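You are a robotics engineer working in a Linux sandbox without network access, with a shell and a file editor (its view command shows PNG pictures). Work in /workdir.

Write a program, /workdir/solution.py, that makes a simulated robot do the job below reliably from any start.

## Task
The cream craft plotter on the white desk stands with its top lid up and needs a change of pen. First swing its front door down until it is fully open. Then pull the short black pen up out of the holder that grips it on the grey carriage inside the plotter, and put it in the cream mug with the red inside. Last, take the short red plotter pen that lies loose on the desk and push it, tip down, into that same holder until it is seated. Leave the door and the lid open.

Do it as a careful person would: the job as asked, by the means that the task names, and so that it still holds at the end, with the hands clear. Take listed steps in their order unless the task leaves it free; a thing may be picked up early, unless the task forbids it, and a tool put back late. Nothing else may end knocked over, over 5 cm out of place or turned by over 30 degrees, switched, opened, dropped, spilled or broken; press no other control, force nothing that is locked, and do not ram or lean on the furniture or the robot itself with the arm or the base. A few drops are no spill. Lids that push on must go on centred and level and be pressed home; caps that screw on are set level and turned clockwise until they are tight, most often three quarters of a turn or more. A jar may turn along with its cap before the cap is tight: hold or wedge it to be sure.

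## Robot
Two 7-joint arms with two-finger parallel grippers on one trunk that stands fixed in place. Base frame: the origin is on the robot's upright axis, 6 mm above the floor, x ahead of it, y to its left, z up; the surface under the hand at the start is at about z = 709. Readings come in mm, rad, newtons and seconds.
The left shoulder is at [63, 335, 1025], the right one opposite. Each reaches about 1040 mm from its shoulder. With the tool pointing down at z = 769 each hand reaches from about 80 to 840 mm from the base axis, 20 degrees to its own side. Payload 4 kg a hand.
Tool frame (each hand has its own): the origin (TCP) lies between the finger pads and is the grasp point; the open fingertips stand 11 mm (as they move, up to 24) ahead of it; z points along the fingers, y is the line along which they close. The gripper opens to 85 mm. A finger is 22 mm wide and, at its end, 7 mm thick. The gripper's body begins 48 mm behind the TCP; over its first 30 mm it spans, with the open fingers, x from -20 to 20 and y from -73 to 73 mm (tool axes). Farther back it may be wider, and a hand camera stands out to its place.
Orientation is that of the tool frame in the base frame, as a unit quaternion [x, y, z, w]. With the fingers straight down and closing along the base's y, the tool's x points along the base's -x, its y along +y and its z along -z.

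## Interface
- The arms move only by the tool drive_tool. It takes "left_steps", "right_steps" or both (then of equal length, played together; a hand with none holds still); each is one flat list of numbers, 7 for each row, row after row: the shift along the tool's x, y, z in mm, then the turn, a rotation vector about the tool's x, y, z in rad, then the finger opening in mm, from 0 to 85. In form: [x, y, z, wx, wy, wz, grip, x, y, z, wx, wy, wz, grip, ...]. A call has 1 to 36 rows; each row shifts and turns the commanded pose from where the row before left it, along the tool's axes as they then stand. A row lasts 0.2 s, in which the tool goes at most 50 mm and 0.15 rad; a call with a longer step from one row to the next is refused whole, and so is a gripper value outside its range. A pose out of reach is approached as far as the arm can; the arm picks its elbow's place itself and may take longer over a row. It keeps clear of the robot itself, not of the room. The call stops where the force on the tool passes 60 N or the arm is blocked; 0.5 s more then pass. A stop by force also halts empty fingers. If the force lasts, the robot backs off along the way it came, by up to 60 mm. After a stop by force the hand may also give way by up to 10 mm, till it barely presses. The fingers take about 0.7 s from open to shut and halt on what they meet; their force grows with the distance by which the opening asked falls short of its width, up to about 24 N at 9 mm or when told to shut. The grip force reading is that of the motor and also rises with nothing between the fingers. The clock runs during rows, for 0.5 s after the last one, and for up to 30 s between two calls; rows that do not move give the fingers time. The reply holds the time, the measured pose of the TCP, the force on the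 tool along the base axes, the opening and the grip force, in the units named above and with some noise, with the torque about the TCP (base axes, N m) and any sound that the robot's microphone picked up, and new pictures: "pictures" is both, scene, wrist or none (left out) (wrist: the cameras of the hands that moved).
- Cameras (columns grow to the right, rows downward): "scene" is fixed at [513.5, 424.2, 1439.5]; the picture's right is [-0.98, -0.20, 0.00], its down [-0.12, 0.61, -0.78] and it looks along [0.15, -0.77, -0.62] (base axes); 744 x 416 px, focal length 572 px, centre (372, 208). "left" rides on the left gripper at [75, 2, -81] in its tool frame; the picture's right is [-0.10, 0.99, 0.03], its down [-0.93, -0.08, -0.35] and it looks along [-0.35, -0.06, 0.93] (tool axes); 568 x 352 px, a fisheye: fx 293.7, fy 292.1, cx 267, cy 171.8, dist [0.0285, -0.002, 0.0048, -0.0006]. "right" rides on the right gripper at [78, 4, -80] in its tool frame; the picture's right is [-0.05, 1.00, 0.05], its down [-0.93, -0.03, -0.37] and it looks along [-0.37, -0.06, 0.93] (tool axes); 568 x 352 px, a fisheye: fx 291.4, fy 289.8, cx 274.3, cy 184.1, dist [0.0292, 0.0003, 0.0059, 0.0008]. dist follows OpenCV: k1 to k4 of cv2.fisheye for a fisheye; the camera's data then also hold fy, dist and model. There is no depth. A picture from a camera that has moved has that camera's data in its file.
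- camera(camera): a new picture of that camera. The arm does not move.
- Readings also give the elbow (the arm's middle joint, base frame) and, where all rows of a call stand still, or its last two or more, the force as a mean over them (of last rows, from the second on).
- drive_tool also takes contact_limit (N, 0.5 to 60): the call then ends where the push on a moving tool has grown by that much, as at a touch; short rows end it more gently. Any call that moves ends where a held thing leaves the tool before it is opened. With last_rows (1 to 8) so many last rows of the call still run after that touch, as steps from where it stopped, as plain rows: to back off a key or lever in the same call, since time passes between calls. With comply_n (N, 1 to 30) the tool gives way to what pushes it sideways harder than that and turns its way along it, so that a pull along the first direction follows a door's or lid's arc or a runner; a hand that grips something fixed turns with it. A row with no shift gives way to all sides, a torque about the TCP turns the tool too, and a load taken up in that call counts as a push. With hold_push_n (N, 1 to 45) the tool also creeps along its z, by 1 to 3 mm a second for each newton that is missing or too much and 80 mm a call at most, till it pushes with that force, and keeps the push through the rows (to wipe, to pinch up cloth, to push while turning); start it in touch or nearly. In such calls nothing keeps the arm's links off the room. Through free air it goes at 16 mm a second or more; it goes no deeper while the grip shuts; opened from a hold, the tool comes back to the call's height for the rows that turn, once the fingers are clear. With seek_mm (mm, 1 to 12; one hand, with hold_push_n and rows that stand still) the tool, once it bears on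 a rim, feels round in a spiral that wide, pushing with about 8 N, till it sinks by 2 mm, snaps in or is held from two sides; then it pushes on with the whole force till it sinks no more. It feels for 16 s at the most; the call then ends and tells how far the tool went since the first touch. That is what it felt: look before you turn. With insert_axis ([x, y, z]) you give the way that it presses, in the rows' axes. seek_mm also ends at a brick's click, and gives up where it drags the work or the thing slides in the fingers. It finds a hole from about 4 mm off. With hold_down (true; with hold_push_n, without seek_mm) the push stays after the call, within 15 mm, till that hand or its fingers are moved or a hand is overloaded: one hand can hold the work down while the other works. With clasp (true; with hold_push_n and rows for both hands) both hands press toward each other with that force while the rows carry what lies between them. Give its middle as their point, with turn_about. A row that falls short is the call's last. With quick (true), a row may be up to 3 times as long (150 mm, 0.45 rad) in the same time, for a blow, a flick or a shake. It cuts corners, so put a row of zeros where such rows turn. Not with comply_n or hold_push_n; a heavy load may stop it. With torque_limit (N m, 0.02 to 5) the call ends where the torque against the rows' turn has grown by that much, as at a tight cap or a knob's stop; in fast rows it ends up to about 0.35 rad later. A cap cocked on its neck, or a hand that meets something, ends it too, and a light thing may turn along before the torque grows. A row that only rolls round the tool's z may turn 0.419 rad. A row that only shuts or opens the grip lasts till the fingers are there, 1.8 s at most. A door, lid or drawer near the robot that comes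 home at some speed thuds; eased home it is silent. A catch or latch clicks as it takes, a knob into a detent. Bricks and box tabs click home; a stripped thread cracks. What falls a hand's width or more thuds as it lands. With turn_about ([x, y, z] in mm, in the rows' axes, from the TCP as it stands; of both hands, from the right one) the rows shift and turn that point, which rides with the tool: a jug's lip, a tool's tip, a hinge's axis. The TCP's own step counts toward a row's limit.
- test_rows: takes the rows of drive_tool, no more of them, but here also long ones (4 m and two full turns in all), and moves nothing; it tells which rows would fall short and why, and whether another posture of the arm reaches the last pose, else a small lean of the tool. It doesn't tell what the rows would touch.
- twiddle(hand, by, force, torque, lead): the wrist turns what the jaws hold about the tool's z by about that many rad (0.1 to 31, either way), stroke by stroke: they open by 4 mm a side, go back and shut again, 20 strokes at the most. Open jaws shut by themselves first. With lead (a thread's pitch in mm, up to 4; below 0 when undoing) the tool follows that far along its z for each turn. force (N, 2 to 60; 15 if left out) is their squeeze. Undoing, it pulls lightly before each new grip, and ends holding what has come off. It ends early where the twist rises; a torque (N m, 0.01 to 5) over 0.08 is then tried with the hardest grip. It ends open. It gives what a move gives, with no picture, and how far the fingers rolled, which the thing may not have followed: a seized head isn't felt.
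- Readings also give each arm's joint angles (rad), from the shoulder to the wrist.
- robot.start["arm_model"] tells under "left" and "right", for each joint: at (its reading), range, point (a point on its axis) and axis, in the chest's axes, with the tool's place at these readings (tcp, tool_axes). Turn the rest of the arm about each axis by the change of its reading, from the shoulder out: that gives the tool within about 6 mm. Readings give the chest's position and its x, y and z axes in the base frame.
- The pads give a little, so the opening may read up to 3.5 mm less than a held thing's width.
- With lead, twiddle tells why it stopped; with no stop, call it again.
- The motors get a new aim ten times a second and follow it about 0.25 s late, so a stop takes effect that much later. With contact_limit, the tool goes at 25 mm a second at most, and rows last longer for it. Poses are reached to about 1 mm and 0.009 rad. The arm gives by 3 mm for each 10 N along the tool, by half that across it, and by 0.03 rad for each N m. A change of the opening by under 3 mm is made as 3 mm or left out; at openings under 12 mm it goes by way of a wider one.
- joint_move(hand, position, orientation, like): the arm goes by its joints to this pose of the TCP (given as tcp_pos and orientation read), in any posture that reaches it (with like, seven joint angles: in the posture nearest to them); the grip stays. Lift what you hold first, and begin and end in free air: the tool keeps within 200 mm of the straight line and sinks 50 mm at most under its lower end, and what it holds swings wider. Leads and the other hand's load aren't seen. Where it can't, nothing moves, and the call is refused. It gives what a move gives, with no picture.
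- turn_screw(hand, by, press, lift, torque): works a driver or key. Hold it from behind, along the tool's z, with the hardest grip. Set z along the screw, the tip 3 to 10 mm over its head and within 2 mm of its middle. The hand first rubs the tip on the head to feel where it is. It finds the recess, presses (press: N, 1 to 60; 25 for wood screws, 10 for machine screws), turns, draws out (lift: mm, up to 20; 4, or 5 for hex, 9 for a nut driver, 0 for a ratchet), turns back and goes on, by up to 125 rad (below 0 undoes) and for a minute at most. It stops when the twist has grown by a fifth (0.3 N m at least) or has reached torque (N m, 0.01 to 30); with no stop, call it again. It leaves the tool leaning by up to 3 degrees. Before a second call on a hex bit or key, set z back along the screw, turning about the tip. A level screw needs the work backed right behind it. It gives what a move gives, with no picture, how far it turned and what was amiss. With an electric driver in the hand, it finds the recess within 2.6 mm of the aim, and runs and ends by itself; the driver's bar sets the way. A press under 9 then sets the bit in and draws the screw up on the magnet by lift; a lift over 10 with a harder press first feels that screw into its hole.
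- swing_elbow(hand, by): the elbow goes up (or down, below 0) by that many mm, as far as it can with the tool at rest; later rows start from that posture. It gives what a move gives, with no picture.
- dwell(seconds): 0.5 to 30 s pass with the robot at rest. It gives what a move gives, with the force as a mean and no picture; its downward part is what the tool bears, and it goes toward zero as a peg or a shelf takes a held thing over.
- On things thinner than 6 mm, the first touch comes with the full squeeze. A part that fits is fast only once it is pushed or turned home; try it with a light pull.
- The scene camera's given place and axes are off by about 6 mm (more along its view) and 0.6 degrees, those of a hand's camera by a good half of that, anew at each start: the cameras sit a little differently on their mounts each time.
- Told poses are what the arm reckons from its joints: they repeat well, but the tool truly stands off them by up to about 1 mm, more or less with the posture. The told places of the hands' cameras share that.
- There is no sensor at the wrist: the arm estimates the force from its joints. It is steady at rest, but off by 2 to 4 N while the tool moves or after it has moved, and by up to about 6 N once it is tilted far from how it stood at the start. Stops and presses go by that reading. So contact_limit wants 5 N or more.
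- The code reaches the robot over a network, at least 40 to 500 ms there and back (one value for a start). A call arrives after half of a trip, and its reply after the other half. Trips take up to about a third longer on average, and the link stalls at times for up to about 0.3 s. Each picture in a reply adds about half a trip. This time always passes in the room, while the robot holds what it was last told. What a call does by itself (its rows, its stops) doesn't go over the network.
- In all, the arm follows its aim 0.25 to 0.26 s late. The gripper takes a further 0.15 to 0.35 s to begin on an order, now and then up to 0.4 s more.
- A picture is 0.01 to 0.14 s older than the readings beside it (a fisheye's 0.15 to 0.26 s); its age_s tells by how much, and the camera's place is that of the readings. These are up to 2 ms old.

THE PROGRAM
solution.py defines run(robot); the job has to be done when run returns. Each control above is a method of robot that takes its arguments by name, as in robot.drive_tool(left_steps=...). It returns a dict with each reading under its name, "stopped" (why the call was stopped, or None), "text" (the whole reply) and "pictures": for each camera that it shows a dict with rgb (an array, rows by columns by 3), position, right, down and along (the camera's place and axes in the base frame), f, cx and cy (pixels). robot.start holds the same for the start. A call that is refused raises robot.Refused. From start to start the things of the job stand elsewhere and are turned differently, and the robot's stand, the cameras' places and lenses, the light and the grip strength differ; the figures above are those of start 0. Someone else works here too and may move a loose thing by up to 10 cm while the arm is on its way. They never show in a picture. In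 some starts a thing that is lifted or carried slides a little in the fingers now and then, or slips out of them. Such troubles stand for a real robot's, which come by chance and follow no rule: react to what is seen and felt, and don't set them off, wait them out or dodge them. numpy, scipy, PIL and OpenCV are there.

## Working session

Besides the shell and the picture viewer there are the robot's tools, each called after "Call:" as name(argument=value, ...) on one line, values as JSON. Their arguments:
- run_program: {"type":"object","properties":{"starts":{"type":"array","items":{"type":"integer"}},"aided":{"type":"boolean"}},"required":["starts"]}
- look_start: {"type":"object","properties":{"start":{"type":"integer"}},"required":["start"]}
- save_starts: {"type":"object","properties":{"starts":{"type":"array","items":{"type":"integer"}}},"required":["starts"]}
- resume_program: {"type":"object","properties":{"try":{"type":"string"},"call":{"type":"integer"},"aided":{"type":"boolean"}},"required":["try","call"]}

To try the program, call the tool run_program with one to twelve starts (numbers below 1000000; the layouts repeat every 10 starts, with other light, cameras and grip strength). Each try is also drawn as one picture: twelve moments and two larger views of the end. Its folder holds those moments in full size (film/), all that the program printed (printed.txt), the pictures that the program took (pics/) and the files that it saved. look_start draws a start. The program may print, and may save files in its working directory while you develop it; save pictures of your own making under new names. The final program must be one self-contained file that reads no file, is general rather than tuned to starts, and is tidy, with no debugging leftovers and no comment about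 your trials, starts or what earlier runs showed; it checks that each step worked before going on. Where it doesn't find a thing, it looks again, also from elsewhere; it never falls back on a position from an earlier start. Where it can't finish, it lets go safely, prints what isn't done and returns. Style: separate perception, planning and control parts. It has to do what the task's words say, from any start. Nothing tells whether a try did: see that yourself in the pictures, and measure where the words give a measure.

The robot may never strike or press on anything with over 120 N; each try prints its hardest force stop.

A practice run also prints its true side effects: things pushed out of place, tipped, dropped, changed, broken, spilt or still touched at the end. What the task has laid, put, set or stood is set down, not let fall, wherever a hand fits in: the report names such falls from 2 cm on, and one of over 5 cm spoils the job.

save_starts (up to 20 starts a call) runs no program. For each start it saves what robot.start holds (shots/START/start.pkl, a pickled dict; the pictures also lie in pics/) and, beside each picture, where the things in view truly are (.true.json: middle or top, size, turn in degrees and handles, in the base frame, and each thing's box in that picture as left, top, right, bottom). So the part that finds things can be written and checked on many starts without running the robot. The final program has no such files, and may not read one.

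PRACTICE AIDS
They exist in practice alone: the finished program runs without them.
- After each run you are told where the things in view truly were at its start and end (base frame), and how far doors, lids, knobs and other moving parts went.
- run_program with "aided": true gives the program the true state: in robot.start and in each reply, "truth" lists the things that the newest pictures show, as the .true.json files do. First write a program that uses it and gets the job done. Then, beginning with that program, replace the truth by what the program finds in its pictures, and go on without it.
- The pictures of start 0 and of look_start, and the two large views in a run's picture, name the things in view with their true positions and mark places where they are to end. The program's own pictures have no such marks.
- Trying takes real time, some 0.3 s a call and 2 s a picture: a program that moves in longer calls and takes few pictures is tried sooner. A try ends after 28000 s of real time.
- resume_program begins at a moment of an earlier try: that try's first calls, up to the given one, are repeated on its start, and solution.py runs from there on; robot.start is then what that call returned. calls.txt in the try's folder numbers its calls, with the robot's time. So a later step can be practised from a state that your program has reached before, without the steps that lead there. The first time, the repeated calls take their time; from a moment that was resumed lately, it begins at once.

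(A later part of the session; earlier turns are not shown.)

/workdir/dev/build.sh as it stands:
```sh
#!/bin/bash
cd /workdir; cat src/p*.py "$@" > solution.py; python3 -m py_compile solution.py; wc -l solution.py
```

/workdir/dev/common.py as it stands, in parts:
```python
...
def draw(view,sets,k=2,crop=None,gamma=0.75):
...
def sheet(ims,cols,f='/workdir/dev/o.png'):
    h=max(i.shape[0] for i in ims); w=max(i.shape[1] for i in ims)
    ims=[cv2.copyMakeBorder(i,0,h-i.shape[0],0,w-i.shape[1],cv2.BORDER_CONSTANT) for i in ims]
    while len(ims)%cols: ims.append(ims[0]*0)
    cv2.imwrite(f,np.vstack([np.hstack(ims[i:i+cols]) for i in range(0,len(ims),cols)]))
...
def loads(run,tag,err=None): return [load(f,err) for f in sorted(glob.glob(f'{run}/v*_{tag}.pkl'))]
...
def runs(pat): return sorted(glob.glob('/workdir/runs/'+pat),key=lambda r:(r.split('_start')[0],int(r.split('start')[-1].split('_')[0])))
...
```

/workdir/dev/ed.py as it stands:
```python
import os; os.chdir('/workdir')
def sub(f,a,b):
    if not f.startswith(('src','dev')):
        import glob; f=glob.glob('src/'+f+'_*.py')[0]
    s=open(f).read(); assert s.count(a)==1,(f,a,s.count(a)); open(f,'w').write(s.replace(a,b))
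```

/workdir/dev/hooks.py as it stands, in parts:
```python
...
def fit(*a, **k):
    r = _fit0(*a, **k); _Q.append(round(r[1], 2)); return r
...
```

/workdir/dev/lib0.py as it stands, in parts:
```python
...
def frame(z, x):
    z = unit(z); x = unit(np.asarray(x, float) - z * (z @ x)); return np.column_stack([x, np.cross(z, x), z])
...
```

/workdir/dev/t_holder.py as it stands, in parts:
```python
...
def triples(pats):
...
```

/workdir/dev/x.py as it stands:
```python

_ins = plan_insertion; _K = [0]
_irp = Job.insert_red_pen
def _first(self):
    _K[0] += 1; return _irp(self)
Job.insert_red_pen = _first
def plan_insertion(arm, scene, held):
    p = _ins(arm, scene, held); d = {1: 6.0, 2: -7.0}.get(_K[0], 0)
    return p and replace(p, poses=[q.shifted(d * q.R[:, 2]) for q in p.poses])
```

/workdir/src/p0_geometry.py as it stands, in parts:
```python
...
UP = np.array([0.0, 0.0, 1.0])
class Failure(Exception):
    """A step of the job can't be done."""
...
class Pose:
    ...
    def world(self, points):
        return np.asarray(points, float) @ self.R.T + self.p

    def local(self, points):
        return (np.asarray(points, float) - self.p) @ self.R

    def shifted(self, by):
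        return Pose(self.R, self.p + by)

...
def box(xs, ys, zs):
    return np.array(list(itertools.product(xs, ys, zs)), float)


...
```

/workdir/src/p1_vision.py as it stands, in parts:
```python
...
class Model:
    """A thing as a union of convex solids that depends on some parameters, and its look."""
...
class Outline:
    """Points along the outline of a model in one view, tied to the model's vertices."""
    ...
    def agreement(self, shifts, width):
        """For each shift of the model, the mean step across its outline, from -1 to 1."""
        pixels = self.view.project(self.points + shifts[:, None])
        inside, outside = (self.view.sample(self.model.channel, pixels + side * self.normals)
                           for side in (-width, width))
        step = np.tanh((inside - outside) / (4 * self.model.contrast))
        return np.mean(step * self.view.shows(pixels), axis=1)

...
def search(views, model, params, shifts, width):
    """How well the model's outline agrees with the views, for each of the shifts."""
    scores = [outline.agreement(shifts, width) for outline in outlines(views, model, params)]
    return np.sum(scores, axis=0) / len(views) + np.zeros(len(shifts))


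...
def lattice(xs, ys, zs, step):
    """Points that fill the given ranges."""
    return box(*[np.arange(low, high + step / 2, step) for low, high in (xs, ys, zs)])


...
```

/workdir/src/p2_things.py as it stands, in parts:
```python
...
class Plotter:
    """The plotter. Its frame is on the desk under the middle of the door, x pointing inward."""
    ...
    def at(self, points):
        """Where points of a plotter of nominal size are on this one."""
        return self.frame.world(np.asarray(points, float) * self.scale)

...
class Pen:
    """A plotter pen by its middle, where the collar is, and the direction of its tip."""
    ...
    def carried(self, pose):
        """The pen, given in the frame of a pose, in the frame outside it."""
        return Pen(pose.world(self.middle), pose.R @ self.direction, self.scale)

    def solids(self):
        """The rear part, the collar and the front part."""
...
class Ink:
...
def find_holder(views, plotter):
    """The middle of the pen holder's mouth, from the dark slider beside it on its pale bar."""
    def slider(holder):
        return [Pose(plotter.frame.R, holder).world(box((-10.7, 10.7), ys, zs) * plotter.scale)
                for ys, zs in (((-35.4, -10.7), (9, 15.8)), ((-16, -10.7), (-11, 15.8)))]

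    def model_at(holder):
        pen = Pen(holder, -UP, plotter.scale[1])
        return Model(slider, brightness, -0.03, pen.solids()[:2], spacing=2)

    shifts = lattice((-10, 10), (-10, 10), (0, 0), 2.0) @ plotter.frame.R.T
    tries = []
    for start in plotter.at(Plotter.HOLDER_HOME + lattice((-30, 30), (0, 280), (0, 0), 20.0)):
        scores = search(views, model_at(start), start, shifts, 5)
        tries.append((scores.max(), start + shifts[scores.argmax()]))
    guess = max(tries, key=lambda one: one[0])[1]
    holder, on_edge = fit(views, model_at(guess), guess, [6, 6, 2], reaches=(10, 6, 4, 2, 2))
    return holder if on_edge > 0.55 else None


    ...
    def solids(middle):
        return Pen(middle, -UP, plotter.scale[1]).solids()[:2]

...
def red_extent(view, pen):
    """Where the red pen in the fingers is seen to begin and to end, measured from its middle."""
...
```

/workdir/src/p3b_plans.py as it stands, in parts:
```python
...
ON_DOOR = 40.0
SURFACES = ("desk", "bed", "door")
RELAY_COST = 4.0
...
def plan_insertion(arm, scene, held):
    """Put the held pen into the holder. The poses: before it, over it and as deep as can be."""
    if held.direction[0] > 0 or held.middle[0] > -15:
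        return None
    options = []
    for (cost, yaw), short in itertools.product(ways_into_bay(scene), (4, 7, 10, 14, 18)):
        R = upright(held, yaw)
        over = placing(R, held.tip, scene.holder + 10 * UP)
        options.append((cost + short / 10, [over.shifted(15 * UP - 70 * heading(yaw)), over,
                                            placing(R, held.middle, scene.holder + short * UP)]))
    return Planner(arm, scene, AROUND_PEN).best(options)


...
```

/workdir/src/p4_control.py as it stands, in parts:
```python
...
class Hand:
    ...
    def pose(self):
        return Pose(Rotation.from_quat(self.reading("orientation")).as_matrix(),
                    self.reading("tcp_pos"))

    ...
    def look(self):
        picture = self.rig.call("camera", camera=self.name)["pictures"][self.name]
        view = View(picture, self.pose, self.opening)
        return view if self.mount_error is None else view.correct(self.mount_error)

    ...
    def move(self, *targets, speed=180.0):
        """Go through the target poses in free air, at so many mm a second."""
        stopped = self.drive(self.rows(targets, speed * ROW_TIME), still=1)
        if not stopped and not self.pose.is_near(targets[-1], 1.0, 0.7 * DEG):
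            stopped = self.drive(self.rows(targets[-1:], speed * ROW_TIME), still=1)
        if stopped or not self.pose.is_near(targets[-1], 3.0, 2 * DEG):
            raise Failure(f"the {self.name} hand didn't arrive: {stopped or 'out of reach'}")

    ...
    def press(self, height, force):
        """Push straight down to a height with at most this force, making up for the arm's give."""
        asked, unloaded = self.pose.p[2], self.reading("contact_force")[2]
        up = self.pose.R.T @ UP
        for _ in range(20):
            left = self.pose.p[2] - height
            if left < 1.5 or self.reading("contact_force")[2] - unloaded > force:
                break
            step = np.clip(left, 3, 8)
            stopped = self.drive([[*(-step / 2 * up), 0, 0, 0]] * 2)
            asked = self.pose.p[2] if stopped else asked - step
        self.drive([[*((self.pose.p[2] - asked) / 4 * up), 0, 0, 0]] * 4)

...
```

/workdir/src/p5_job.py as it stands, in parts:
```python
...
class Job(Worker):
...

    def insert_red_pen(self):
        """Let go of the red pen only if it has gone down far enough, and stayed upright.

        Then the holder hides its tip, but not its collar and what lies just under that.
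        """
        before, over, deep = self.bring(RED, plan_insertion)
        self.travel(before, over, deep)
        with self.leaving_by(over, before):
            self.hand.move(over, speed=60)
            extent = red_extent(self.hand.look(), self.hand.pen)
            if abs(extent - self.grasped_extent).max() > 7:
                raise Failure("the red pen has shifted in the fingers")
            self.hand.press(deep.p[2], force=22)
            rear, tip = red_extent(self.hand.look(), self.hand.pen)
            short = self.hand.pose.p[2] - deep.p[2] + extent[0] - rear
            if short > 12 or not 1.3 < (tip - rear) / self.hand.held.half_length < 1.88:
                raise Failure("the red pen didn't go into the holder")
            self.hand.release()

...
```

```bash
cd /workdir && cat dev/t_press.py; python3 dev/t_press.py 027 | cut -c1-170; python3 dev/t_press.py 026 | cut -c1-170;  python3 dev/t_press.py 025 | cut -c1-170; cat dev/t_holder.py
```

```text
import sys,re,glob,numpy as np
for r in sorted(glob.glob('/workdir/runs/'+sys.argv[1]+'*')):
    L=[l for l in open(r+'/log.txt').read().split('\n') if ' F=[' in l]; o=''
    g=lambda l:(float(re.search(r'p=\[(.*?)\]',l).group(1).split()[2]),float(re.search(r'F=\[(.*?)\]',l).group(1).split()[2]))
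    isp=lambda l:'press<' in l and 'insert' in l
    for i,l in enumerate(L):
        if isp(l):
            if not isp(L[i-1]): z0,f0=g(L[i-1]); x=re.search(r'off \[(.*?)\]',L[i-1]); o+=' ('+' '.join(x.group(1).split())+')' if x else ''
            if isp(L[i+1]): z,f=g(l); o+=' %.0f:%.0f'%(z0-z,f-f0) if z0-z>12 else ''
    print(r[14:].replace('_start',' '),o)
027 40  (1.9 0.5 -0.8) 15:2 20:5 20:12 21:20 21:27 (1.1 1.1 1.4) 16:1 25:1 32:2 39:4 46:4
027 42  (3.9 0.6 -0.5) 16:-1 24:3 24:9 24:14 24:21 25:27 (3.5 0.2 -0.6) 16:1 21:4 21:10 22:15 22:22 (2.6 0.1 -1.) 16:1 24:1 30:3 38:4 45:5 49:5
027 45  (1.9 1.4 -0.9) 16:2 23:3 25:7 25:12 25:16 26:21 34:-6 34:-4 34:-3 34:1 43:3 43:5 45:5 49:5
027 47  (0.1 -0.5 -0.3) 15:2 19:7 19:11 19:18 49:0 (1.4 0.2 -2.2) 16:2 24:-1 31:-1 40:-1 46:-1 (0.3 0.8 -0.9) 16:0 24:3 32:1 40:1 45:2 (-0.2 -1.6 -2.1) 15:4 23:2 31:3 36:
026 32  (5.7 0. -0.2) 17:-1 25:-1 32:1 37:4 45:4 48:6
026 40 
026 42  (1.8 0.8 -0.) 16:1 23:2 30:4 37:6 45:5
026 43  (-1. -1.1 1.9) 17:-2 24:0 30:3 34:6 41:5 47:6
026 44  (-4.1 -0.9 2.3) 16:1 23:3 26:7 28:11 36:12 44:12 48:12
026 45  (3.3 -0.2 -1.5) 16:0 24:0 31:1 34:5 42:4 47:4
026 47  (-2.4 -0.7 3.4) 16:0 18:4 19:10 19:19 25:18 39:16 39:20 39:24
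026 48  (-0.8 -0.1 -2.9) 16:-1 23:0 28:3 28:10 33:13 40:13 46:14
026 50  (0.7 0.8 -0.6) 16:2 23:3 30:4 38:5 46:5 48:6
026 51  (0.4 -1.8 -0.) 15:0 23:1 28:4 31:10 39:10 45:8
026 53  (1.4 0.1 0.5) 15:0 23:1 31:1 40:2 46:3
026 57  (0.9 1.2 -0.7) 15:0 23:3 29:6 30:11 37:12 42:12
025 32  (0.6 0.4 -6.2) 15:-1 22:2 22:9 22:15 22:23 (4.2 0.4 -0.5) 16:1 24:1 31:3 38:4 44:4 48:5
025 41  (-0.1 -0.3 -0.9) 16:0 24:1 32:0 41:0 44:0
025 42  (-0.2 -0.2 -3.1) 16:2 24:2 29:4 29:4 35:4 38:5 46:5
025 46  (2.2 -0. -1.3) 16:0 23:2 30:3 35:4 43:4 46:6
025 49  (0.6 -0.6 -0.1) 16:-1 24:-1 30:3 30:8 34:11 43:12 47:13
025 52  (0.3 0.6 0.2) 16:0 23:2 31:3 36:7 44:5 47:6
exec(open('/workdir/dev/common.py').read())
def triples(pats):
    for r in sum([runs(p) for p in pats],[]):
        fs=sorted(glob.glob(r+'/v*.pkl')); g=[]
        for f in fs+['x']:
            if f.endswith('inspectholder.pkl') and (not g or int(f.split('/')[-1][1:4])-int(g[-1].split('/')[-1][1:4])<12): g.append(f)
            else:
                if len(g)>=3:
                    V=[load(x) for x in g[:3]]; T=V[-1].T; P=Plotter.of(V[0].d['scene'][1])
                    h=T['plotter pen holder']; H=np.array(h['centre'])+UP*(h['now']+14.6*P.scale[2])
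                    yield r.split('/')[-1]+'#'+g[0].split('/')[-1][1:4],V,P,H,h['now']
                g=[f] if f.endswith('inspectholder.pkl') else []
if __name__=='__main__' and len(sys.argv)>1:
    last=None
    for n,V,P,H,sunk in triples(sys.argv[1:]):
        h=find_holder(V,P); p,q=FITS[-1]
        if n.split('#')[0]!=last: last=n.split('#')[0]; print('\n'+last[-7:],end=' ')
        print('(%.1f %.1f %.1f|%.2f%s)'%(*(P.frame.R.T@(p[:3]-H)),q,'' if h is not None else '!'),end=' ')
```

```bash
cd /workdir && cat > dev/v.py <<'EOF'
import sys; sys.argv=sys.argv[:1]
exec(open('/workdir/dev/t_holder.py').read())
ims=[]
for n,V,P,H,sunk in list(triples(['027_start47']))[1:4]:
    h=find_holder(V,P); p,q=FITS[-1]; print(n,P.frame.local(H),P.frame.local(p[:3]),q)
    def slider(holder):
        return [Pose(P.frame.R, holder).world(box((-10.7, 10.7), ys, zs) * P.scale) for ys, zs in (((-35.4, -10.7), (9, 15.8)), ((-16, -10.7), (-11, 15.8)))]
    m=Model(slider,brightness,-0.03,spacing=3)
    ims+=[draw(v,[Outline(v,m,H).points,Outline(v,m,p[:3]).points],k=2,crop=(H,240,170)) for v in V]
sheet(ims,3)
EOF
python3 dev/v.py
```

```text
027_start47#084 [  61.48 -126.48   70.29] [  62.22 -126.75   68.38] 0.788659793814433
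027_start47#163 [  91.61 -129.17   70.26] [  68.56 -127.06   68.59] 0.6123595505617978
027_start47#234 [  92.08 -128.8    70.25] [  70.23 -125.83   69.33] 0.5898876404494382
```

View /workdir/dev/o.png

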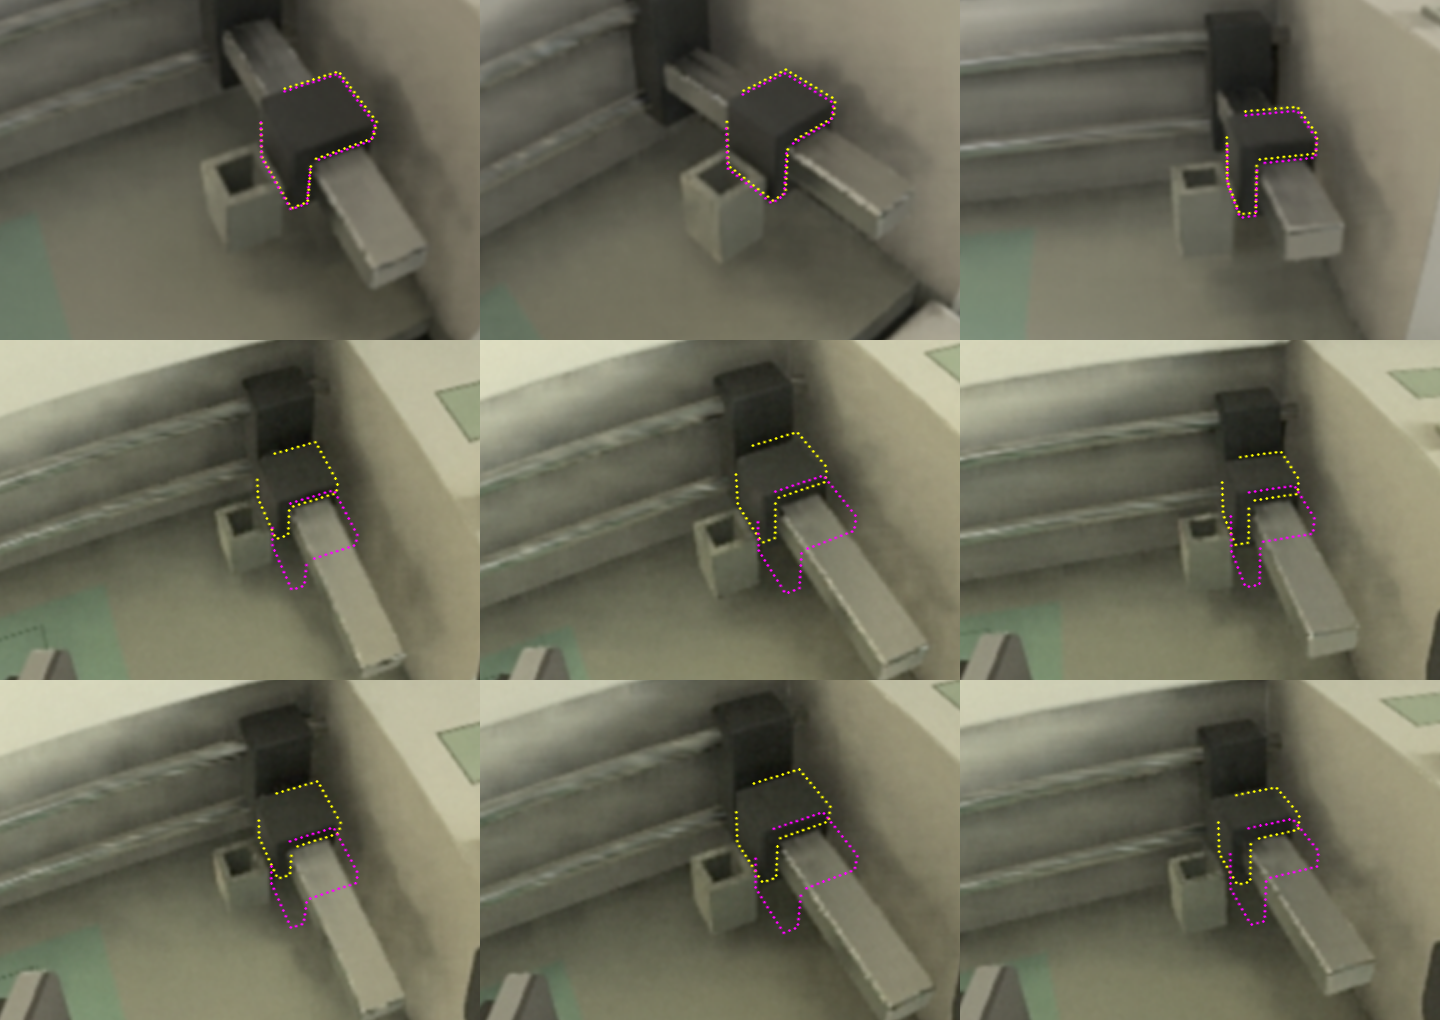

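```bash
cd /workdir && cat > dev/v.py <<'EOF'
import sys; pats=sys.argv[1:]; sys.argv=sys.argv[:1]
exec(open('/workdir/dev/t_holder.py').read())
for n,V,P,H,sunk in list(triples(pats))[1:6]:
    plotter=P; views=V
    def slider(holder):
        return [Pose(P.frame.R, holder).world(box((-10.7, 10.7), ys, zs) * P.scale) for ys, zs in (((-35.4, -10.7), (9, 15.8)), ((-16, -10.7), (-11, 15.8)))]
    def model_at(holder):
        pen = Pen(holder, -UP, plotter.scale[1])
        return Model(slider, brightness, -0.03, pen.solids()[:2], spacing=2)
    shifts = lattice((-10, 10), (-10, 10), (0, 0), 2.0) @ plotter.frame.R.T
    for w in (5,3):
        tries = []
        for start in plotter.at(Plotter.HOLDER_HOME + lattice((-30, 30), (0, 280), (0, 0), 20.0)):
            scores = search(views, model_at(start), start, shifts, w)
            tries.append((scores.max(), start + shifts[scores.argmax()]))
        o=''
        for s,g in sorted(tries,key=lambda t:-t[0])[:3]:
            h,q=fit(views, model_at(g), g, [6, 6, 2], reaches=(10, 6, 4, 2, 2))
            o+=' | %.2f (%.0f %.0f) -> (%.1f %.1f %.1f) %.2f %.2f'%(s,*(P.frame.R.T@(g-H))[:2],*(P.frame.R.T@(h-H)),q,search(views,model_at(h),h,np.zeros((1,3)),2)[0])
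        print(n[-4:],w,o)
EOF
python3 dev/v.py 027_start47
```

```text
#084 5  | 0.86 (-0 -2) -> (0.7 -0.3 -1.9) 0.79 0.76 | 0.85 (-0 -2) -> (0.7 -0.3 -1.9) 0.79 0.76 | 0.68 (40 2) -> (39.6 0.5 -1.1) 0.44 0.37
#084 3  | 0.80 (-0 -0) -> (0.7 -0.2 -1.9) 0.77 0.75 | 0.80 (-0 -2) -> (0.7 -0.3 -1.9) 0.79 0.76 | 0.53 (40 2) -> (39.6 0.5 -1.1) 0.44 0.37
#163 5  | 0.79 (-20 1) -> (-23.1 2.1 -1.7) 0.61 0.46 | 0.59 (-10 -1) -> (-7.3 -0.7 -2.8) 0.47 0.42 | 0.44 (-2 271) -> (-4.2 273.1 -1.2) 0.56 0.27
#163 3  | 0.66 (-22 1) -> (-23.0 2.1 -1.7) 0.59 0.45 | 0.52 (-8 1) -> (-1.2 0.3 -1.5) 0.63 0.38 | 0.45 (-4 271) -> (-4.5 272.9 -1.1) 0.54 0.27
#234 5  | 0.73 (-19 0) -> (-21.9 3.0 -0.9) 0.59 0.50 | 0.56 (-7 2) -> (-0.6 1.9 -0.4) 0.63 0.37 | 0.49 (-65 106) -> (-65.8 110.9 -0.9) 0.19 0.06
#234 3  | 0.59 (-21 2) -> (-22.1 3.3 -0.7) 0.60 0.49 | 0.53 (-5 2) -> (-0.5 1.9 -0.5) 0.61 0.37 | 0.44 (-43 104) -> (-42.9 107.1 -0.4) 0.35 0.11
#309 5  | 0.75 (-19 -1) -> (-20.7 -2.3 -1.3) 0.51 0.49 | 0.58 (-45 125) -> (-47.6 121.5 1.0) 0.74 0.15 | 0.54 (-43 107) -> (-44.4 111.6 -0.2) 0.76 0.27
#309 3  | 0.63 (-21 1) -> (-22.0 2.3 -1.5) 0.58 0.50 | 0.54 (-45 123) -> (-47.2 119.4 0.9) 0.84 0.15 | 0.49 (-5 1) -> (-0.4 0.6 -1.3) 0.60 0.35
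#376 5  | 0.74 (-19 -0) -> (-21.7 1.7 -1.2) 0.57 0.52 | 0.56 (-61 106) -> (-61.9 105.6 -0.9) 0.13 0.04 | 0.54 (-0 -2) -> (0.7 -0.9 -2.1) 0.60 0.43
#376 3  | 0.64 (-21 -0) -> (-21.8 1.8 -1.1) 0.56 0.52 | 0.50 (-59 104) -> (-59.0 106.5 -0.7) 0.09 0.03 | 0.49 (-4 -0) -> (0.4 -0.6 -1.7) 0.60 0.42
```

```bash
cd /workdir && cat > dev/v2.py <<'EOF'
import sys; pats=sys.argv[1:]; sys.argv=sys.argv[:1]
exec(open('/workdir/dev/t_holder.py').read())
n,V,P,H,sunk = list(triples(pats))[2]
def slider(holder):
    return [Pose(P.frame.R, holder).world(box((-10.7, 10.7), ys, zs) * P.scale) for ys, zs in (((-35.4, -10.7), (9, 15.8)), ((-16, -10.7), (-11, 15.8)))]
def model_at(holder):
    pen = Pen(holder, -UP, P.scale[1])
    return Model(slider, brightness, -0.03, pen.solids()[:2], spacing=2)
G=H+P.frame.R@[-20,1,0]; G[2]=P.at(Plotter.HOLDER_HOME)[2]
ims=[]
for v in V:
    for X in (H,G):
        o=Outline(v,model_at(X),X); print(v.file[-25:],len(o.points),o.agreement(np.zeros((1,3)),5))
    ims.append(draw(v,[Outline(v,model_at(X),X).points for X in (H,G)],k=3,crop=(H,150,150)))
ims+=[draw(v,[],k=3,crop=(H,150,150)) for v in V]
sheet(ims,3)
EOF
python3 dev/v2.py 027_start47
```

```text
47/v163_inspectholder.pkl 52 [0.36]
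47/v163_inspectholder.pkl 54 [0.73]
47/v166_inspectholder.pkl 59 [0.28]
47/v166_inspectholder.pkl 61 [0.74]
47/v169_inspectholder.pkl 56 [0.48]
47/v169_inspectholder.pkl 62 [0.83]
```

View /workdir/dev/o.png

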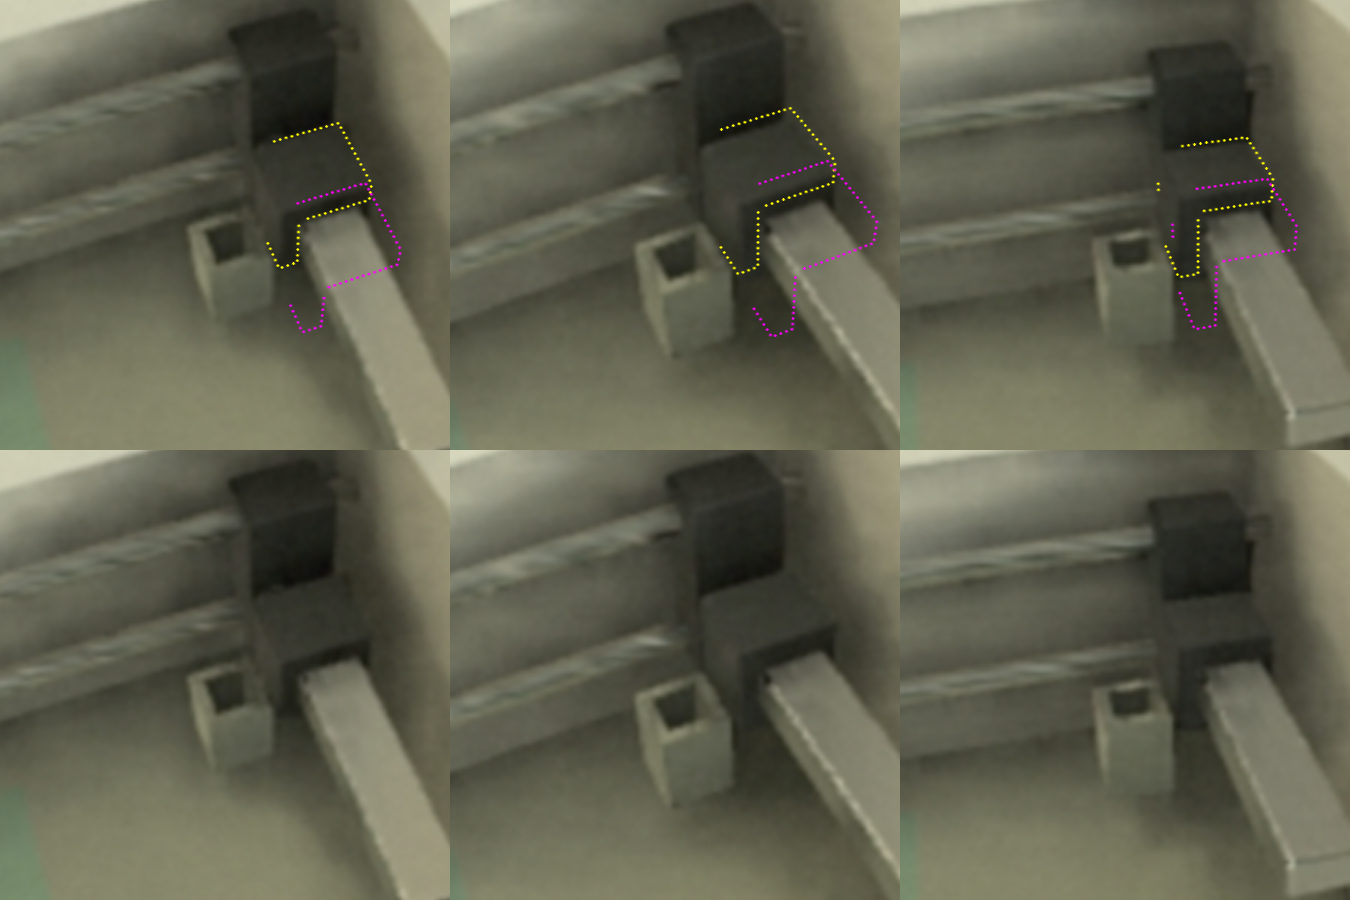

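```bash
cd /workdir && python3 - <<'EOF'
exec(open('/workdir/dev/ed.py').read())
sub('p2','''    def slider(holder):
        return [Pose(plotter.frame.R, holder).world(box((-10.7, 10.7), ys, zs) * plotter.scale)
                for ys, zs in (((-35.4, -10.7), (9, 15.8)), ((-16, -10.7), (-11, 15.8)))]

    def model_at(holder):
        pen = Pen(holder, -UP, plotter.scale[1])
        return Model(slider, brightness, -0.03, pen.solids()[:2], spacing=2)

''','''    def riding(*parts):
        return lambda holder: [holder + part * plotter.scale @ plotter.frame.R.T for part in parts]

    def model_at(holder):
        pen = Pen(holder, -UP, plotter.scale[1])
        return Model(slider, brightness, -0.03, pen.solids()[:2], spacing=2)

    slider = riding(box((-10.7, 10.7), (-35.4, -10.7), (9, 15.8)),
                    box((-10.7, 10.7), (-16, -10.7), (-11, 15.8)))
    edge_on_bar = Model(riding(box([-10.7], (-33, -16), [9])), brightness, -0.12, spacing=2)
''')
sub('p2','''        scores = search(views, model_at(start), start, shifts, 5)
''','''        scores = (search(views, model_at(start), start, shifts, 5)
                  + 1.5 * search(views, edge_on_bar, start, shifts, 5))
''')
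EOF
python3 dev/t_holder.py 027_start47 '026*' '025*' '023*' '022*' | cut -c1-230
```

```text
start47 (0.4 -0.5 -1.9|0.77) (0.6 -0.2 -1.8|0.79) (-0.7 0.2 -1.8|0.63) (-0.4 1.8 -0.7|0.62) (-0.4 0.6 -1.3|0.60) (0.5 -0.7 -1.9|0.60) (0.7 0.0 -1.8|0.60) (0.8 -0.5 -2.4|0.55!) (0.9 -0.1 -1.7|0.57) (0.6 -0.4 -1.2|0.58) 
start32 (-0.6 -0.0 -4.2|0.83) (-1.8 0.9 -3.8|0.78) (-2.3 -0.1 -2.8|0.80) (-0.9 -0.9 -2.9|0.76) 
start40 (1.3 -1.1 -1.0|0.76) (-0.3 0.3 -0.5|0.77) (-0.3 0.0 -0.5|0.79) (0.2 0.2 -1.3|0.80) (-0.6 0.1 -0.3|0.76) (-0.5 0.0 -1.0|0.80) (0.0 -0.2 -0.7|0.78) (-0.5 0.1 -0.3|0.78) (-1.1 0.2 -0.5|0.76) 
start42 (-0.7 -0.1 -2.6|0.83) (-0.7 0.6 -2.5|0.83) (-0.3 0.4 -2.4|0.83) (-1.1 0.3 -1.2|0.82) 
start43 (-0.0 0.8 0.6|0.78) (-0.2 1.1 0.5|0.81) (-0.4 1.3 -0.4|0.79) (-0.1 0.6 -0.3|0.79) 
start44 (-3.1 -1.0 1.7|0.78) (-1.8 -0.8 -0.0|0.78) (2.2 -0.6 -1.1|0.83) (0.9 -0.4 0.9|0.84) 
start45 (-0.6 0.3 -1.9|0.77) (-1.5 1.0 -0.9|0.82) (-0.5 1.5 -1.1|0.78) (-0.2 0.8 -1.9|0.80) 
start47 (-0.8 -0.5 -0.1|0.76) (0.6 -0.6 -0.8|0.75) (-1.9 0.9 0.6|0.70) (-1.7 0.6 1.5|0.64) (-1.5 0.8 1.8|0.61) (-1.1 0.6 0.4|0.65) (-1.0 0.8 0.5|0.67) (-0.4 -0.5 0.2|0.54!) (-1.6 0.7 1.7|0.62) (-1.6 0.7 1.3|0.65) 
start48 (0.1 -0.1 -1.7|0.82) (0.6 0.4 -1.7|0.85) (3.3 -0.4 -0.3|0.83) (1.2 -0.1 0.3|0.84) 
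start50 (-0.7 -0.1 -0.4|0.80) (1.0 1.0 -1.4|0.80) (1.1 -0.2 -0.8|0.80) (1.0 0.4 -1.0|0.83) 
start51 (0.8 0.9 -0.6|0.80) (1.1 -0.4 -0.7|0.80) (-0.6 0.4 -0.3|0.85) (-0.1 -0.7 -1.0|0.78) 
start53 (-1.3 -0.1 0.4|0.80) (-0.4 -0.4 -0.4|0.77) (-1.1 -0.7 -1.2|0.79) (-0.7 0.4 -1.5|0.76) 
start57 (1.4 0.9 -1.1|0.77) (1.3 0.9 -1.2|0.76) (-0.2 0.1 0.0|0.79) (0.4 0.5 -1.3|0.78) 
start32 (-1.2 0.7 -1.2|0.80) (-0.4 0.4 -4.2|0.77) (0.4 0.5 -3.2|0.79) (-0.4 -1.3 -2.9|0.81) (-0.3 -0.3 -1.3|0.79) 
start41 (0.2 0.3 -0.3|0.76) (0.7 -0.7 -0.5|0.74) (0.7 -0.6 -0.6|0.78) (0.6 -0.5 -0.3|0.75) 
start42 (-1.4 0.5 -2.1|0.82) (-0.8 0.6 -2.8|0.79) (1.9 -1.4 -0.6|0.83) (-0.7 1.0 -1.7|0.81) 
start46 (-0.6 -0.6 -2.7|0.83) (-1.0 -0.4 -1.8|0.80) (-1.0 -0.8 -1.8|0.87) (-1.2 0.6 -1.3|0.83) 
start49 (-0.7 0.6 -0.7|0.85) (-1.3 1.4 -0.7|0.83) (-0.0 -0.1 -0.2|0.75) (0.2 0.2 -0.5|0.86) 
start52 (-0.4 0.6 -0.8|0.79) (-1.2 1.3 -0.7|0.81) (-1.0 0.9 -0.4|0.80) (-1.7 0.9 0.5|0.75) 
start30 (0.4 0.8 -0.3|0.81) (0.8 -0.4 -0.9|0.85) (0.4 0.4 -0.9|0.79) (1.5 -0.5 -1.7|0.82) 
start37 (-1.1 -0.1 0.0|0.74) (-1.1 0.5 0.6|0.77) (-0.7 -0.6 -0.6|0.76) (-0.6 -0.1 -0.8|0.75) 
start38 (-2.3 -0.6 -0.9|0.82) (-1.6 -1.2 -1.0|0.84) (-0.3 0.5 -0.3|0.80) (-0.7 0.8 -1.1|0.86) 
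start30 (-0.7 0.8 0.5|0.77) (-0.5 0.4 -0.5|0.79) (-1.5 0.7 0.5|0.81) (-0.4 -0.1 -0.3|0.84) 
start31 (1.2 1.5 0.8|0.84) (1.6 0.3 0.6|0.82) (0.6 -0.4 -0.7|0.82) (0.0 -0.3 -0.2|0.77) 
start32 (-0.7 -0.3 -3.4|0.72) (-0.9 0.4 -1.8|0.77) (-1.0 0.4 -3.9|0.81) (-0.8 1.3 -1.5|0.79) (0.6 -0.6 -4.6|0.86) (0.4 1.6 -3.6|0.80) (1.1 -0.1 -4.8|0.83) (1.3 0.1 -4.9|0.82) 
start33 (-0.9 0.7 1.0|0.76) (2.0 -0.3 0.7|0.81) (0.7 -0.1 1.3|0.84) 
start34 (1.7 -0.2 -2.4|0.84) (2.3 1.0 -2.4|0.84) (1.2 1.6 -2.0|0.80) (0.5 1.4 -0.7|0.80) 
start35 (0.6 -0.8 -0.8|0.83) (1.0 -1.9 -1.7|0.85) (0.8 -1.7 -1.6|0.86) (-0.3 -0.7 -0.7|0.86) 
start36 (0.5 0.1 -1.1|0.82) (0.7 -0.2 -2.1|0.80) (0.4 0.2 -0.7|0.84) (1.0 -0.4 -1.8|0.77) 
start37 (0.0 -0.5 -1.5|0.75) (-1.1 0.3 -1.4|0.75) (-0.1 -0.2 -1.5|0.75) (-0.5 0.2 -1.5|0.80) (0.0 -0.6 -2.2|0.71) (-0.5 -0.0 -1.7|0.72) 
start38 (-1.5 -1.2 -2.0|0.83) (-1.2 -1.0 -2.3|0.83) (0.3 0.1 -1.4|0.84) (0.3 0.6 -1.9|0.79) (-0.7 -1.5 -2.1|0.85) 
start39 (-0.6 -0.1 -2.2|0.76) (-0.3 -0.4 -2.5|0.80) (1.1 0.1 -4.0|0.81) (1.3 0.3 -2.4|0.75) 
```

```bash
cd /workdir; for r in runs/02[2-7]*; do echo -n "$(basename $r) "; grep -A1 "pic .* insertredpen" $r/log.txt | grep red_extent | sed -e 's/.*red_extent//' -e 's/\[\] .*//' -e 's/  */ /g' | tr -d '\n'; echo; done | cut -c1-170
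```

```text
022_start30  [-44.8 39.5]  [-45.8 20.5] 
022_start31  [-42.5 38.5]  [-43.2 21.2] 
022_start32  [-45.5 59.8]  [-46. 59.8]  [-45.2 59.8]  [-45. 59.8]  [-45. 59.8]  [-45.5 59.8]  [-45. 59.8]  [-45. 59.8] 
022_start33  [-46. 37.5]  [-46. 14.] 
022_start34  [-44.5 59.8]  [-44.8 22.5] 
022_start35  [-44. 43.8]  [-44.8 23.5] 
022_start36  [-43.2 41.5]  [-44. 24.5] 
022_start37 
022_start38  [-44. 38.]  [-44.2 23.5] 
022_start39  [-45.5 41. ]  [-46. 22.] 
023_start30  [-44.5 41.2]  [-44.8 23.8] 
023_start32 
023_start37  [-44.2 36.8]  [-44.5 22.8] 
023_start38  [-44. 36.2]  [-44. 17.8] 
024_start18 
024_start28 
024_start3 
024_start8 
024_start999998 
025_start32  [-46.2 24.5]  [-45.8 25. ]  [-44.8 23. ]  [-45.5 22.2] 
025_start41  [-42.5 39.8]  [-43.2 23.5] 
025_start42  [-45.8 43.5]  [-46.5 21.5] 
025_start46  [-43.8 43.5]  [-44.2 24.5] 
025_start49  [-45.8 39.8]  [-46. 22.5] 
025_start52  [-45.2 40. ]  [-45.8 21.5] 
026_start32  [-45.8 21.2]  [-46. 21.2] 
026_start40 
026_start42  [-45. 42.8]  [-45.5 24.8] 
026_start43  [-45. 39.8]  [-45.8 21. ] 
026_start44  [-42.8 40.8]  [-43.2 16.5] 
026_start45  [-45.5 38.5]  [-45.8 24.2] 
026_start47  [-43.2 36.8]  [-41. 0.8] 
026_start48  [-44. 41.2]  [-44. 21.5] 
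026_start50  [-45.5 39.8]  [-45.8 20. ] 
026_start51  [-42.2 38.2]  [-43.8 20.2] 
026_start53  [-45.8 34. ]  [-46.8 21.2] 
026_start57  [-44.5 30.2]  [-44.8 25.2] 
027_start40  [-45.2 34.2]  [-45.8 34. ]  [-47.8 37.2]  [-47.2 24.2] 
027_start42  [-46. 41.8]  [-46.5 39.5]  [-45.8 41.8]  [-46.8 41.5]  [-45.5 41.8]  [-45.5 21.8] 
027_start45  [-45.5 38.5]  [-45.8 23.2] 
027_start47  [-43.8 39. ]  [-30. 8.8]  [-45. 41.]  [-45.5 39.2]  [-43.5 39.2]  [-44. 39.8]  [-44.2 41. ]  [-44.8 41.5]  [-44.5 40.8]  [-44.5 41.2]  [-44. 31.2]  [-45. 31.
```

```bash
cd /workdir && cat > dev/v2.py <<'EOF'
exec(open('/workdir/dev/common.py').read())
for r in runs('02[2-7]*'):
    o=''
    for v in loads(r,'insertredpen'):
        pen=Pen(*v.d['held']).carried(v.tool); H=v.d['scene'][2]; h=pen.middle[2]-H[2]
        if h<25:
            a,b=red_extent(v,pen); o+=' h%.0f:%.0f'%(h,b-a-pen.half_length-h)
    if o: print(r[-7:],o,end=' |')
EOF
python3 dev/v2.py
```

```text
start30  h4:22 |start31  h4:21 |start32  h4:21 h6:18 h4:20 h4:22 |start33  h-1:21 |start34  h4:22 |start35  h4:23 |start36  h5:23 |start38  h9:19 |start39  h4:22 |start30  h5:22 |start37  h8:20 |start38  h4:18 |start32  h5:22 |start41  h5:22 |start42  h14:12 |start46  h4:24 |start49  h5:22 |start52  h4:22 |start32  h4:22 |start42  h6:23 |start43  h5:21 |start44  h3:16 |start45  h4:25 |start47  h11:-9 |start48  h5:20 |start50  h3:21 |start51  h4:21 |start53  h5:21 |start57  h8:22 |start40  h5:26 |start42  h3:23 |start45  h12:15 |start47  h1:-3 h6:38 h7:37 h14:32 h4:41 h4:31 |
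```

```bash
cd /workdir && python3 - <<'EOF'
exec(open('/workdir/dev/ed.py').read())
sub('p2','return holder if on_edge > 0.55 else None','return holder if on_edge > 0.5 else None')
sub('p4','step = np.clip(left, 3, 8)','step = np.clip(left, 3, 6)')
sub('p5','''    def insert_red_pen(self):
''','''    def tip_enters(self, over):
        """Lower the pen gently; tell whether its tip went deeper than the holder's rim can sink."""
        self.hand.move(over, speed=40)
        past_rim = over.p[2] - OVER_HOLDER - Plotter.HOLDER_TRAVEL - 7
        self.hand.press(past_rim - 4, force=7)
        return self.hand.pose.p[2] < past_rim

    def insert_red_pen(self):
''')
sub('p5','''            self.hand.press(deep.p[2], force=22)
            rear, tip = red_extent(self.hand.look(), self.hand.pen)
            short = self.hand.pose.p[2] - deep.p[2] + extent[0] - rear
            if short > 12 or not 1.3 < (tip - rear) / self.hand.held.half_length < 1.88:
                raise Failure("the red pen didn't go into the holder")
''','''            if not any(self.tip_enters(over.shifted(by * over.R[:, 2])) for by in (0, -5, 5)):
                raise Failure("the red pen's tip didn't find the holder's mouth")
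            self.hand.press(deep.p[2], force=22)
            pen = self.hand.pen
            rear, tip = red_extent(self.hand.look(), pen)
            short = self.hand.pose.p[2] - deep.p[2] + extent[0] - rear
            lowest_seen = pen.middle[2] + pen.half_length - (tip - rear)
            if short > 12 or not 5 < self.scene.holder[2] - lowest_seen < 29:
                raise Failure("the red pen didn't go into the holder")
''')
sub('p3b','scene.holder + 10 * UP)','scene.holder + OVER_HOLDER * UP)')
sub('p3b','SURFACES = ','OVER_HOLDER = 10.0\nSURFACES = ')
EOF
dev/build.sh dev/hooks.py dev/x.py; cat dev/sm.py
```

```text
2052 solution.py
import sys,re,glob,pickle,numpy as np
for r in sorted(glob.glob('/workdir/runs/'+sys.argv[1]+'*'),key=lambda r:int(r.split('start')[-1])):
    L=open(r+'/log.txt').read()
    off=[np.abs(np.array(m.split(),float)).max() for m in re.findall(r'held off \[([^\]]*)\]',L)]
    sc=float(re.findall(r'scale \[ *[\d.]+ +([\d.]+)',L)[-1])/100
    pin=[round(float(o)-68.2*sc,1) for o in re.findall(r'set_jaws<pinch\S* .*? o=([\d.]+)',L) if float(o)<80]
    H=re.findall(r'find_holder \[(.*?)\]',L); P=re.findall(r'find_holder_pen \[(.*?)\]',L)
    rise=round(float(P[-1].split()[2])-float(H[-1].split()[2]),1) if P else None
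    q=lambda n:min([float(x) for x in re.findall(n+r' [^N].*\[([\d.]+)\] [\d.]+s',L)] or [9])
    print(r.split('/')[-1],'off',max(off or [0]),'pinch',pin,'rise',rise,'gap',re.findall(r'collar_gap ([\d.]+)',L),'shade',[round(float(x),3) for x in re.findall(r'pen_shade (\S+)',L)],
      'door',re.findall(r'door ([-\d.]+) \[',L),'q',q('find_plotter'),q('find_holder'),q('find_holder_pen'),'regr',L.count('settle<'),[m for m in re.findall(r'MOVED (.*)',L) if not re.match('plotter front|plotter pen holder|pen holder',m)][:3])
```

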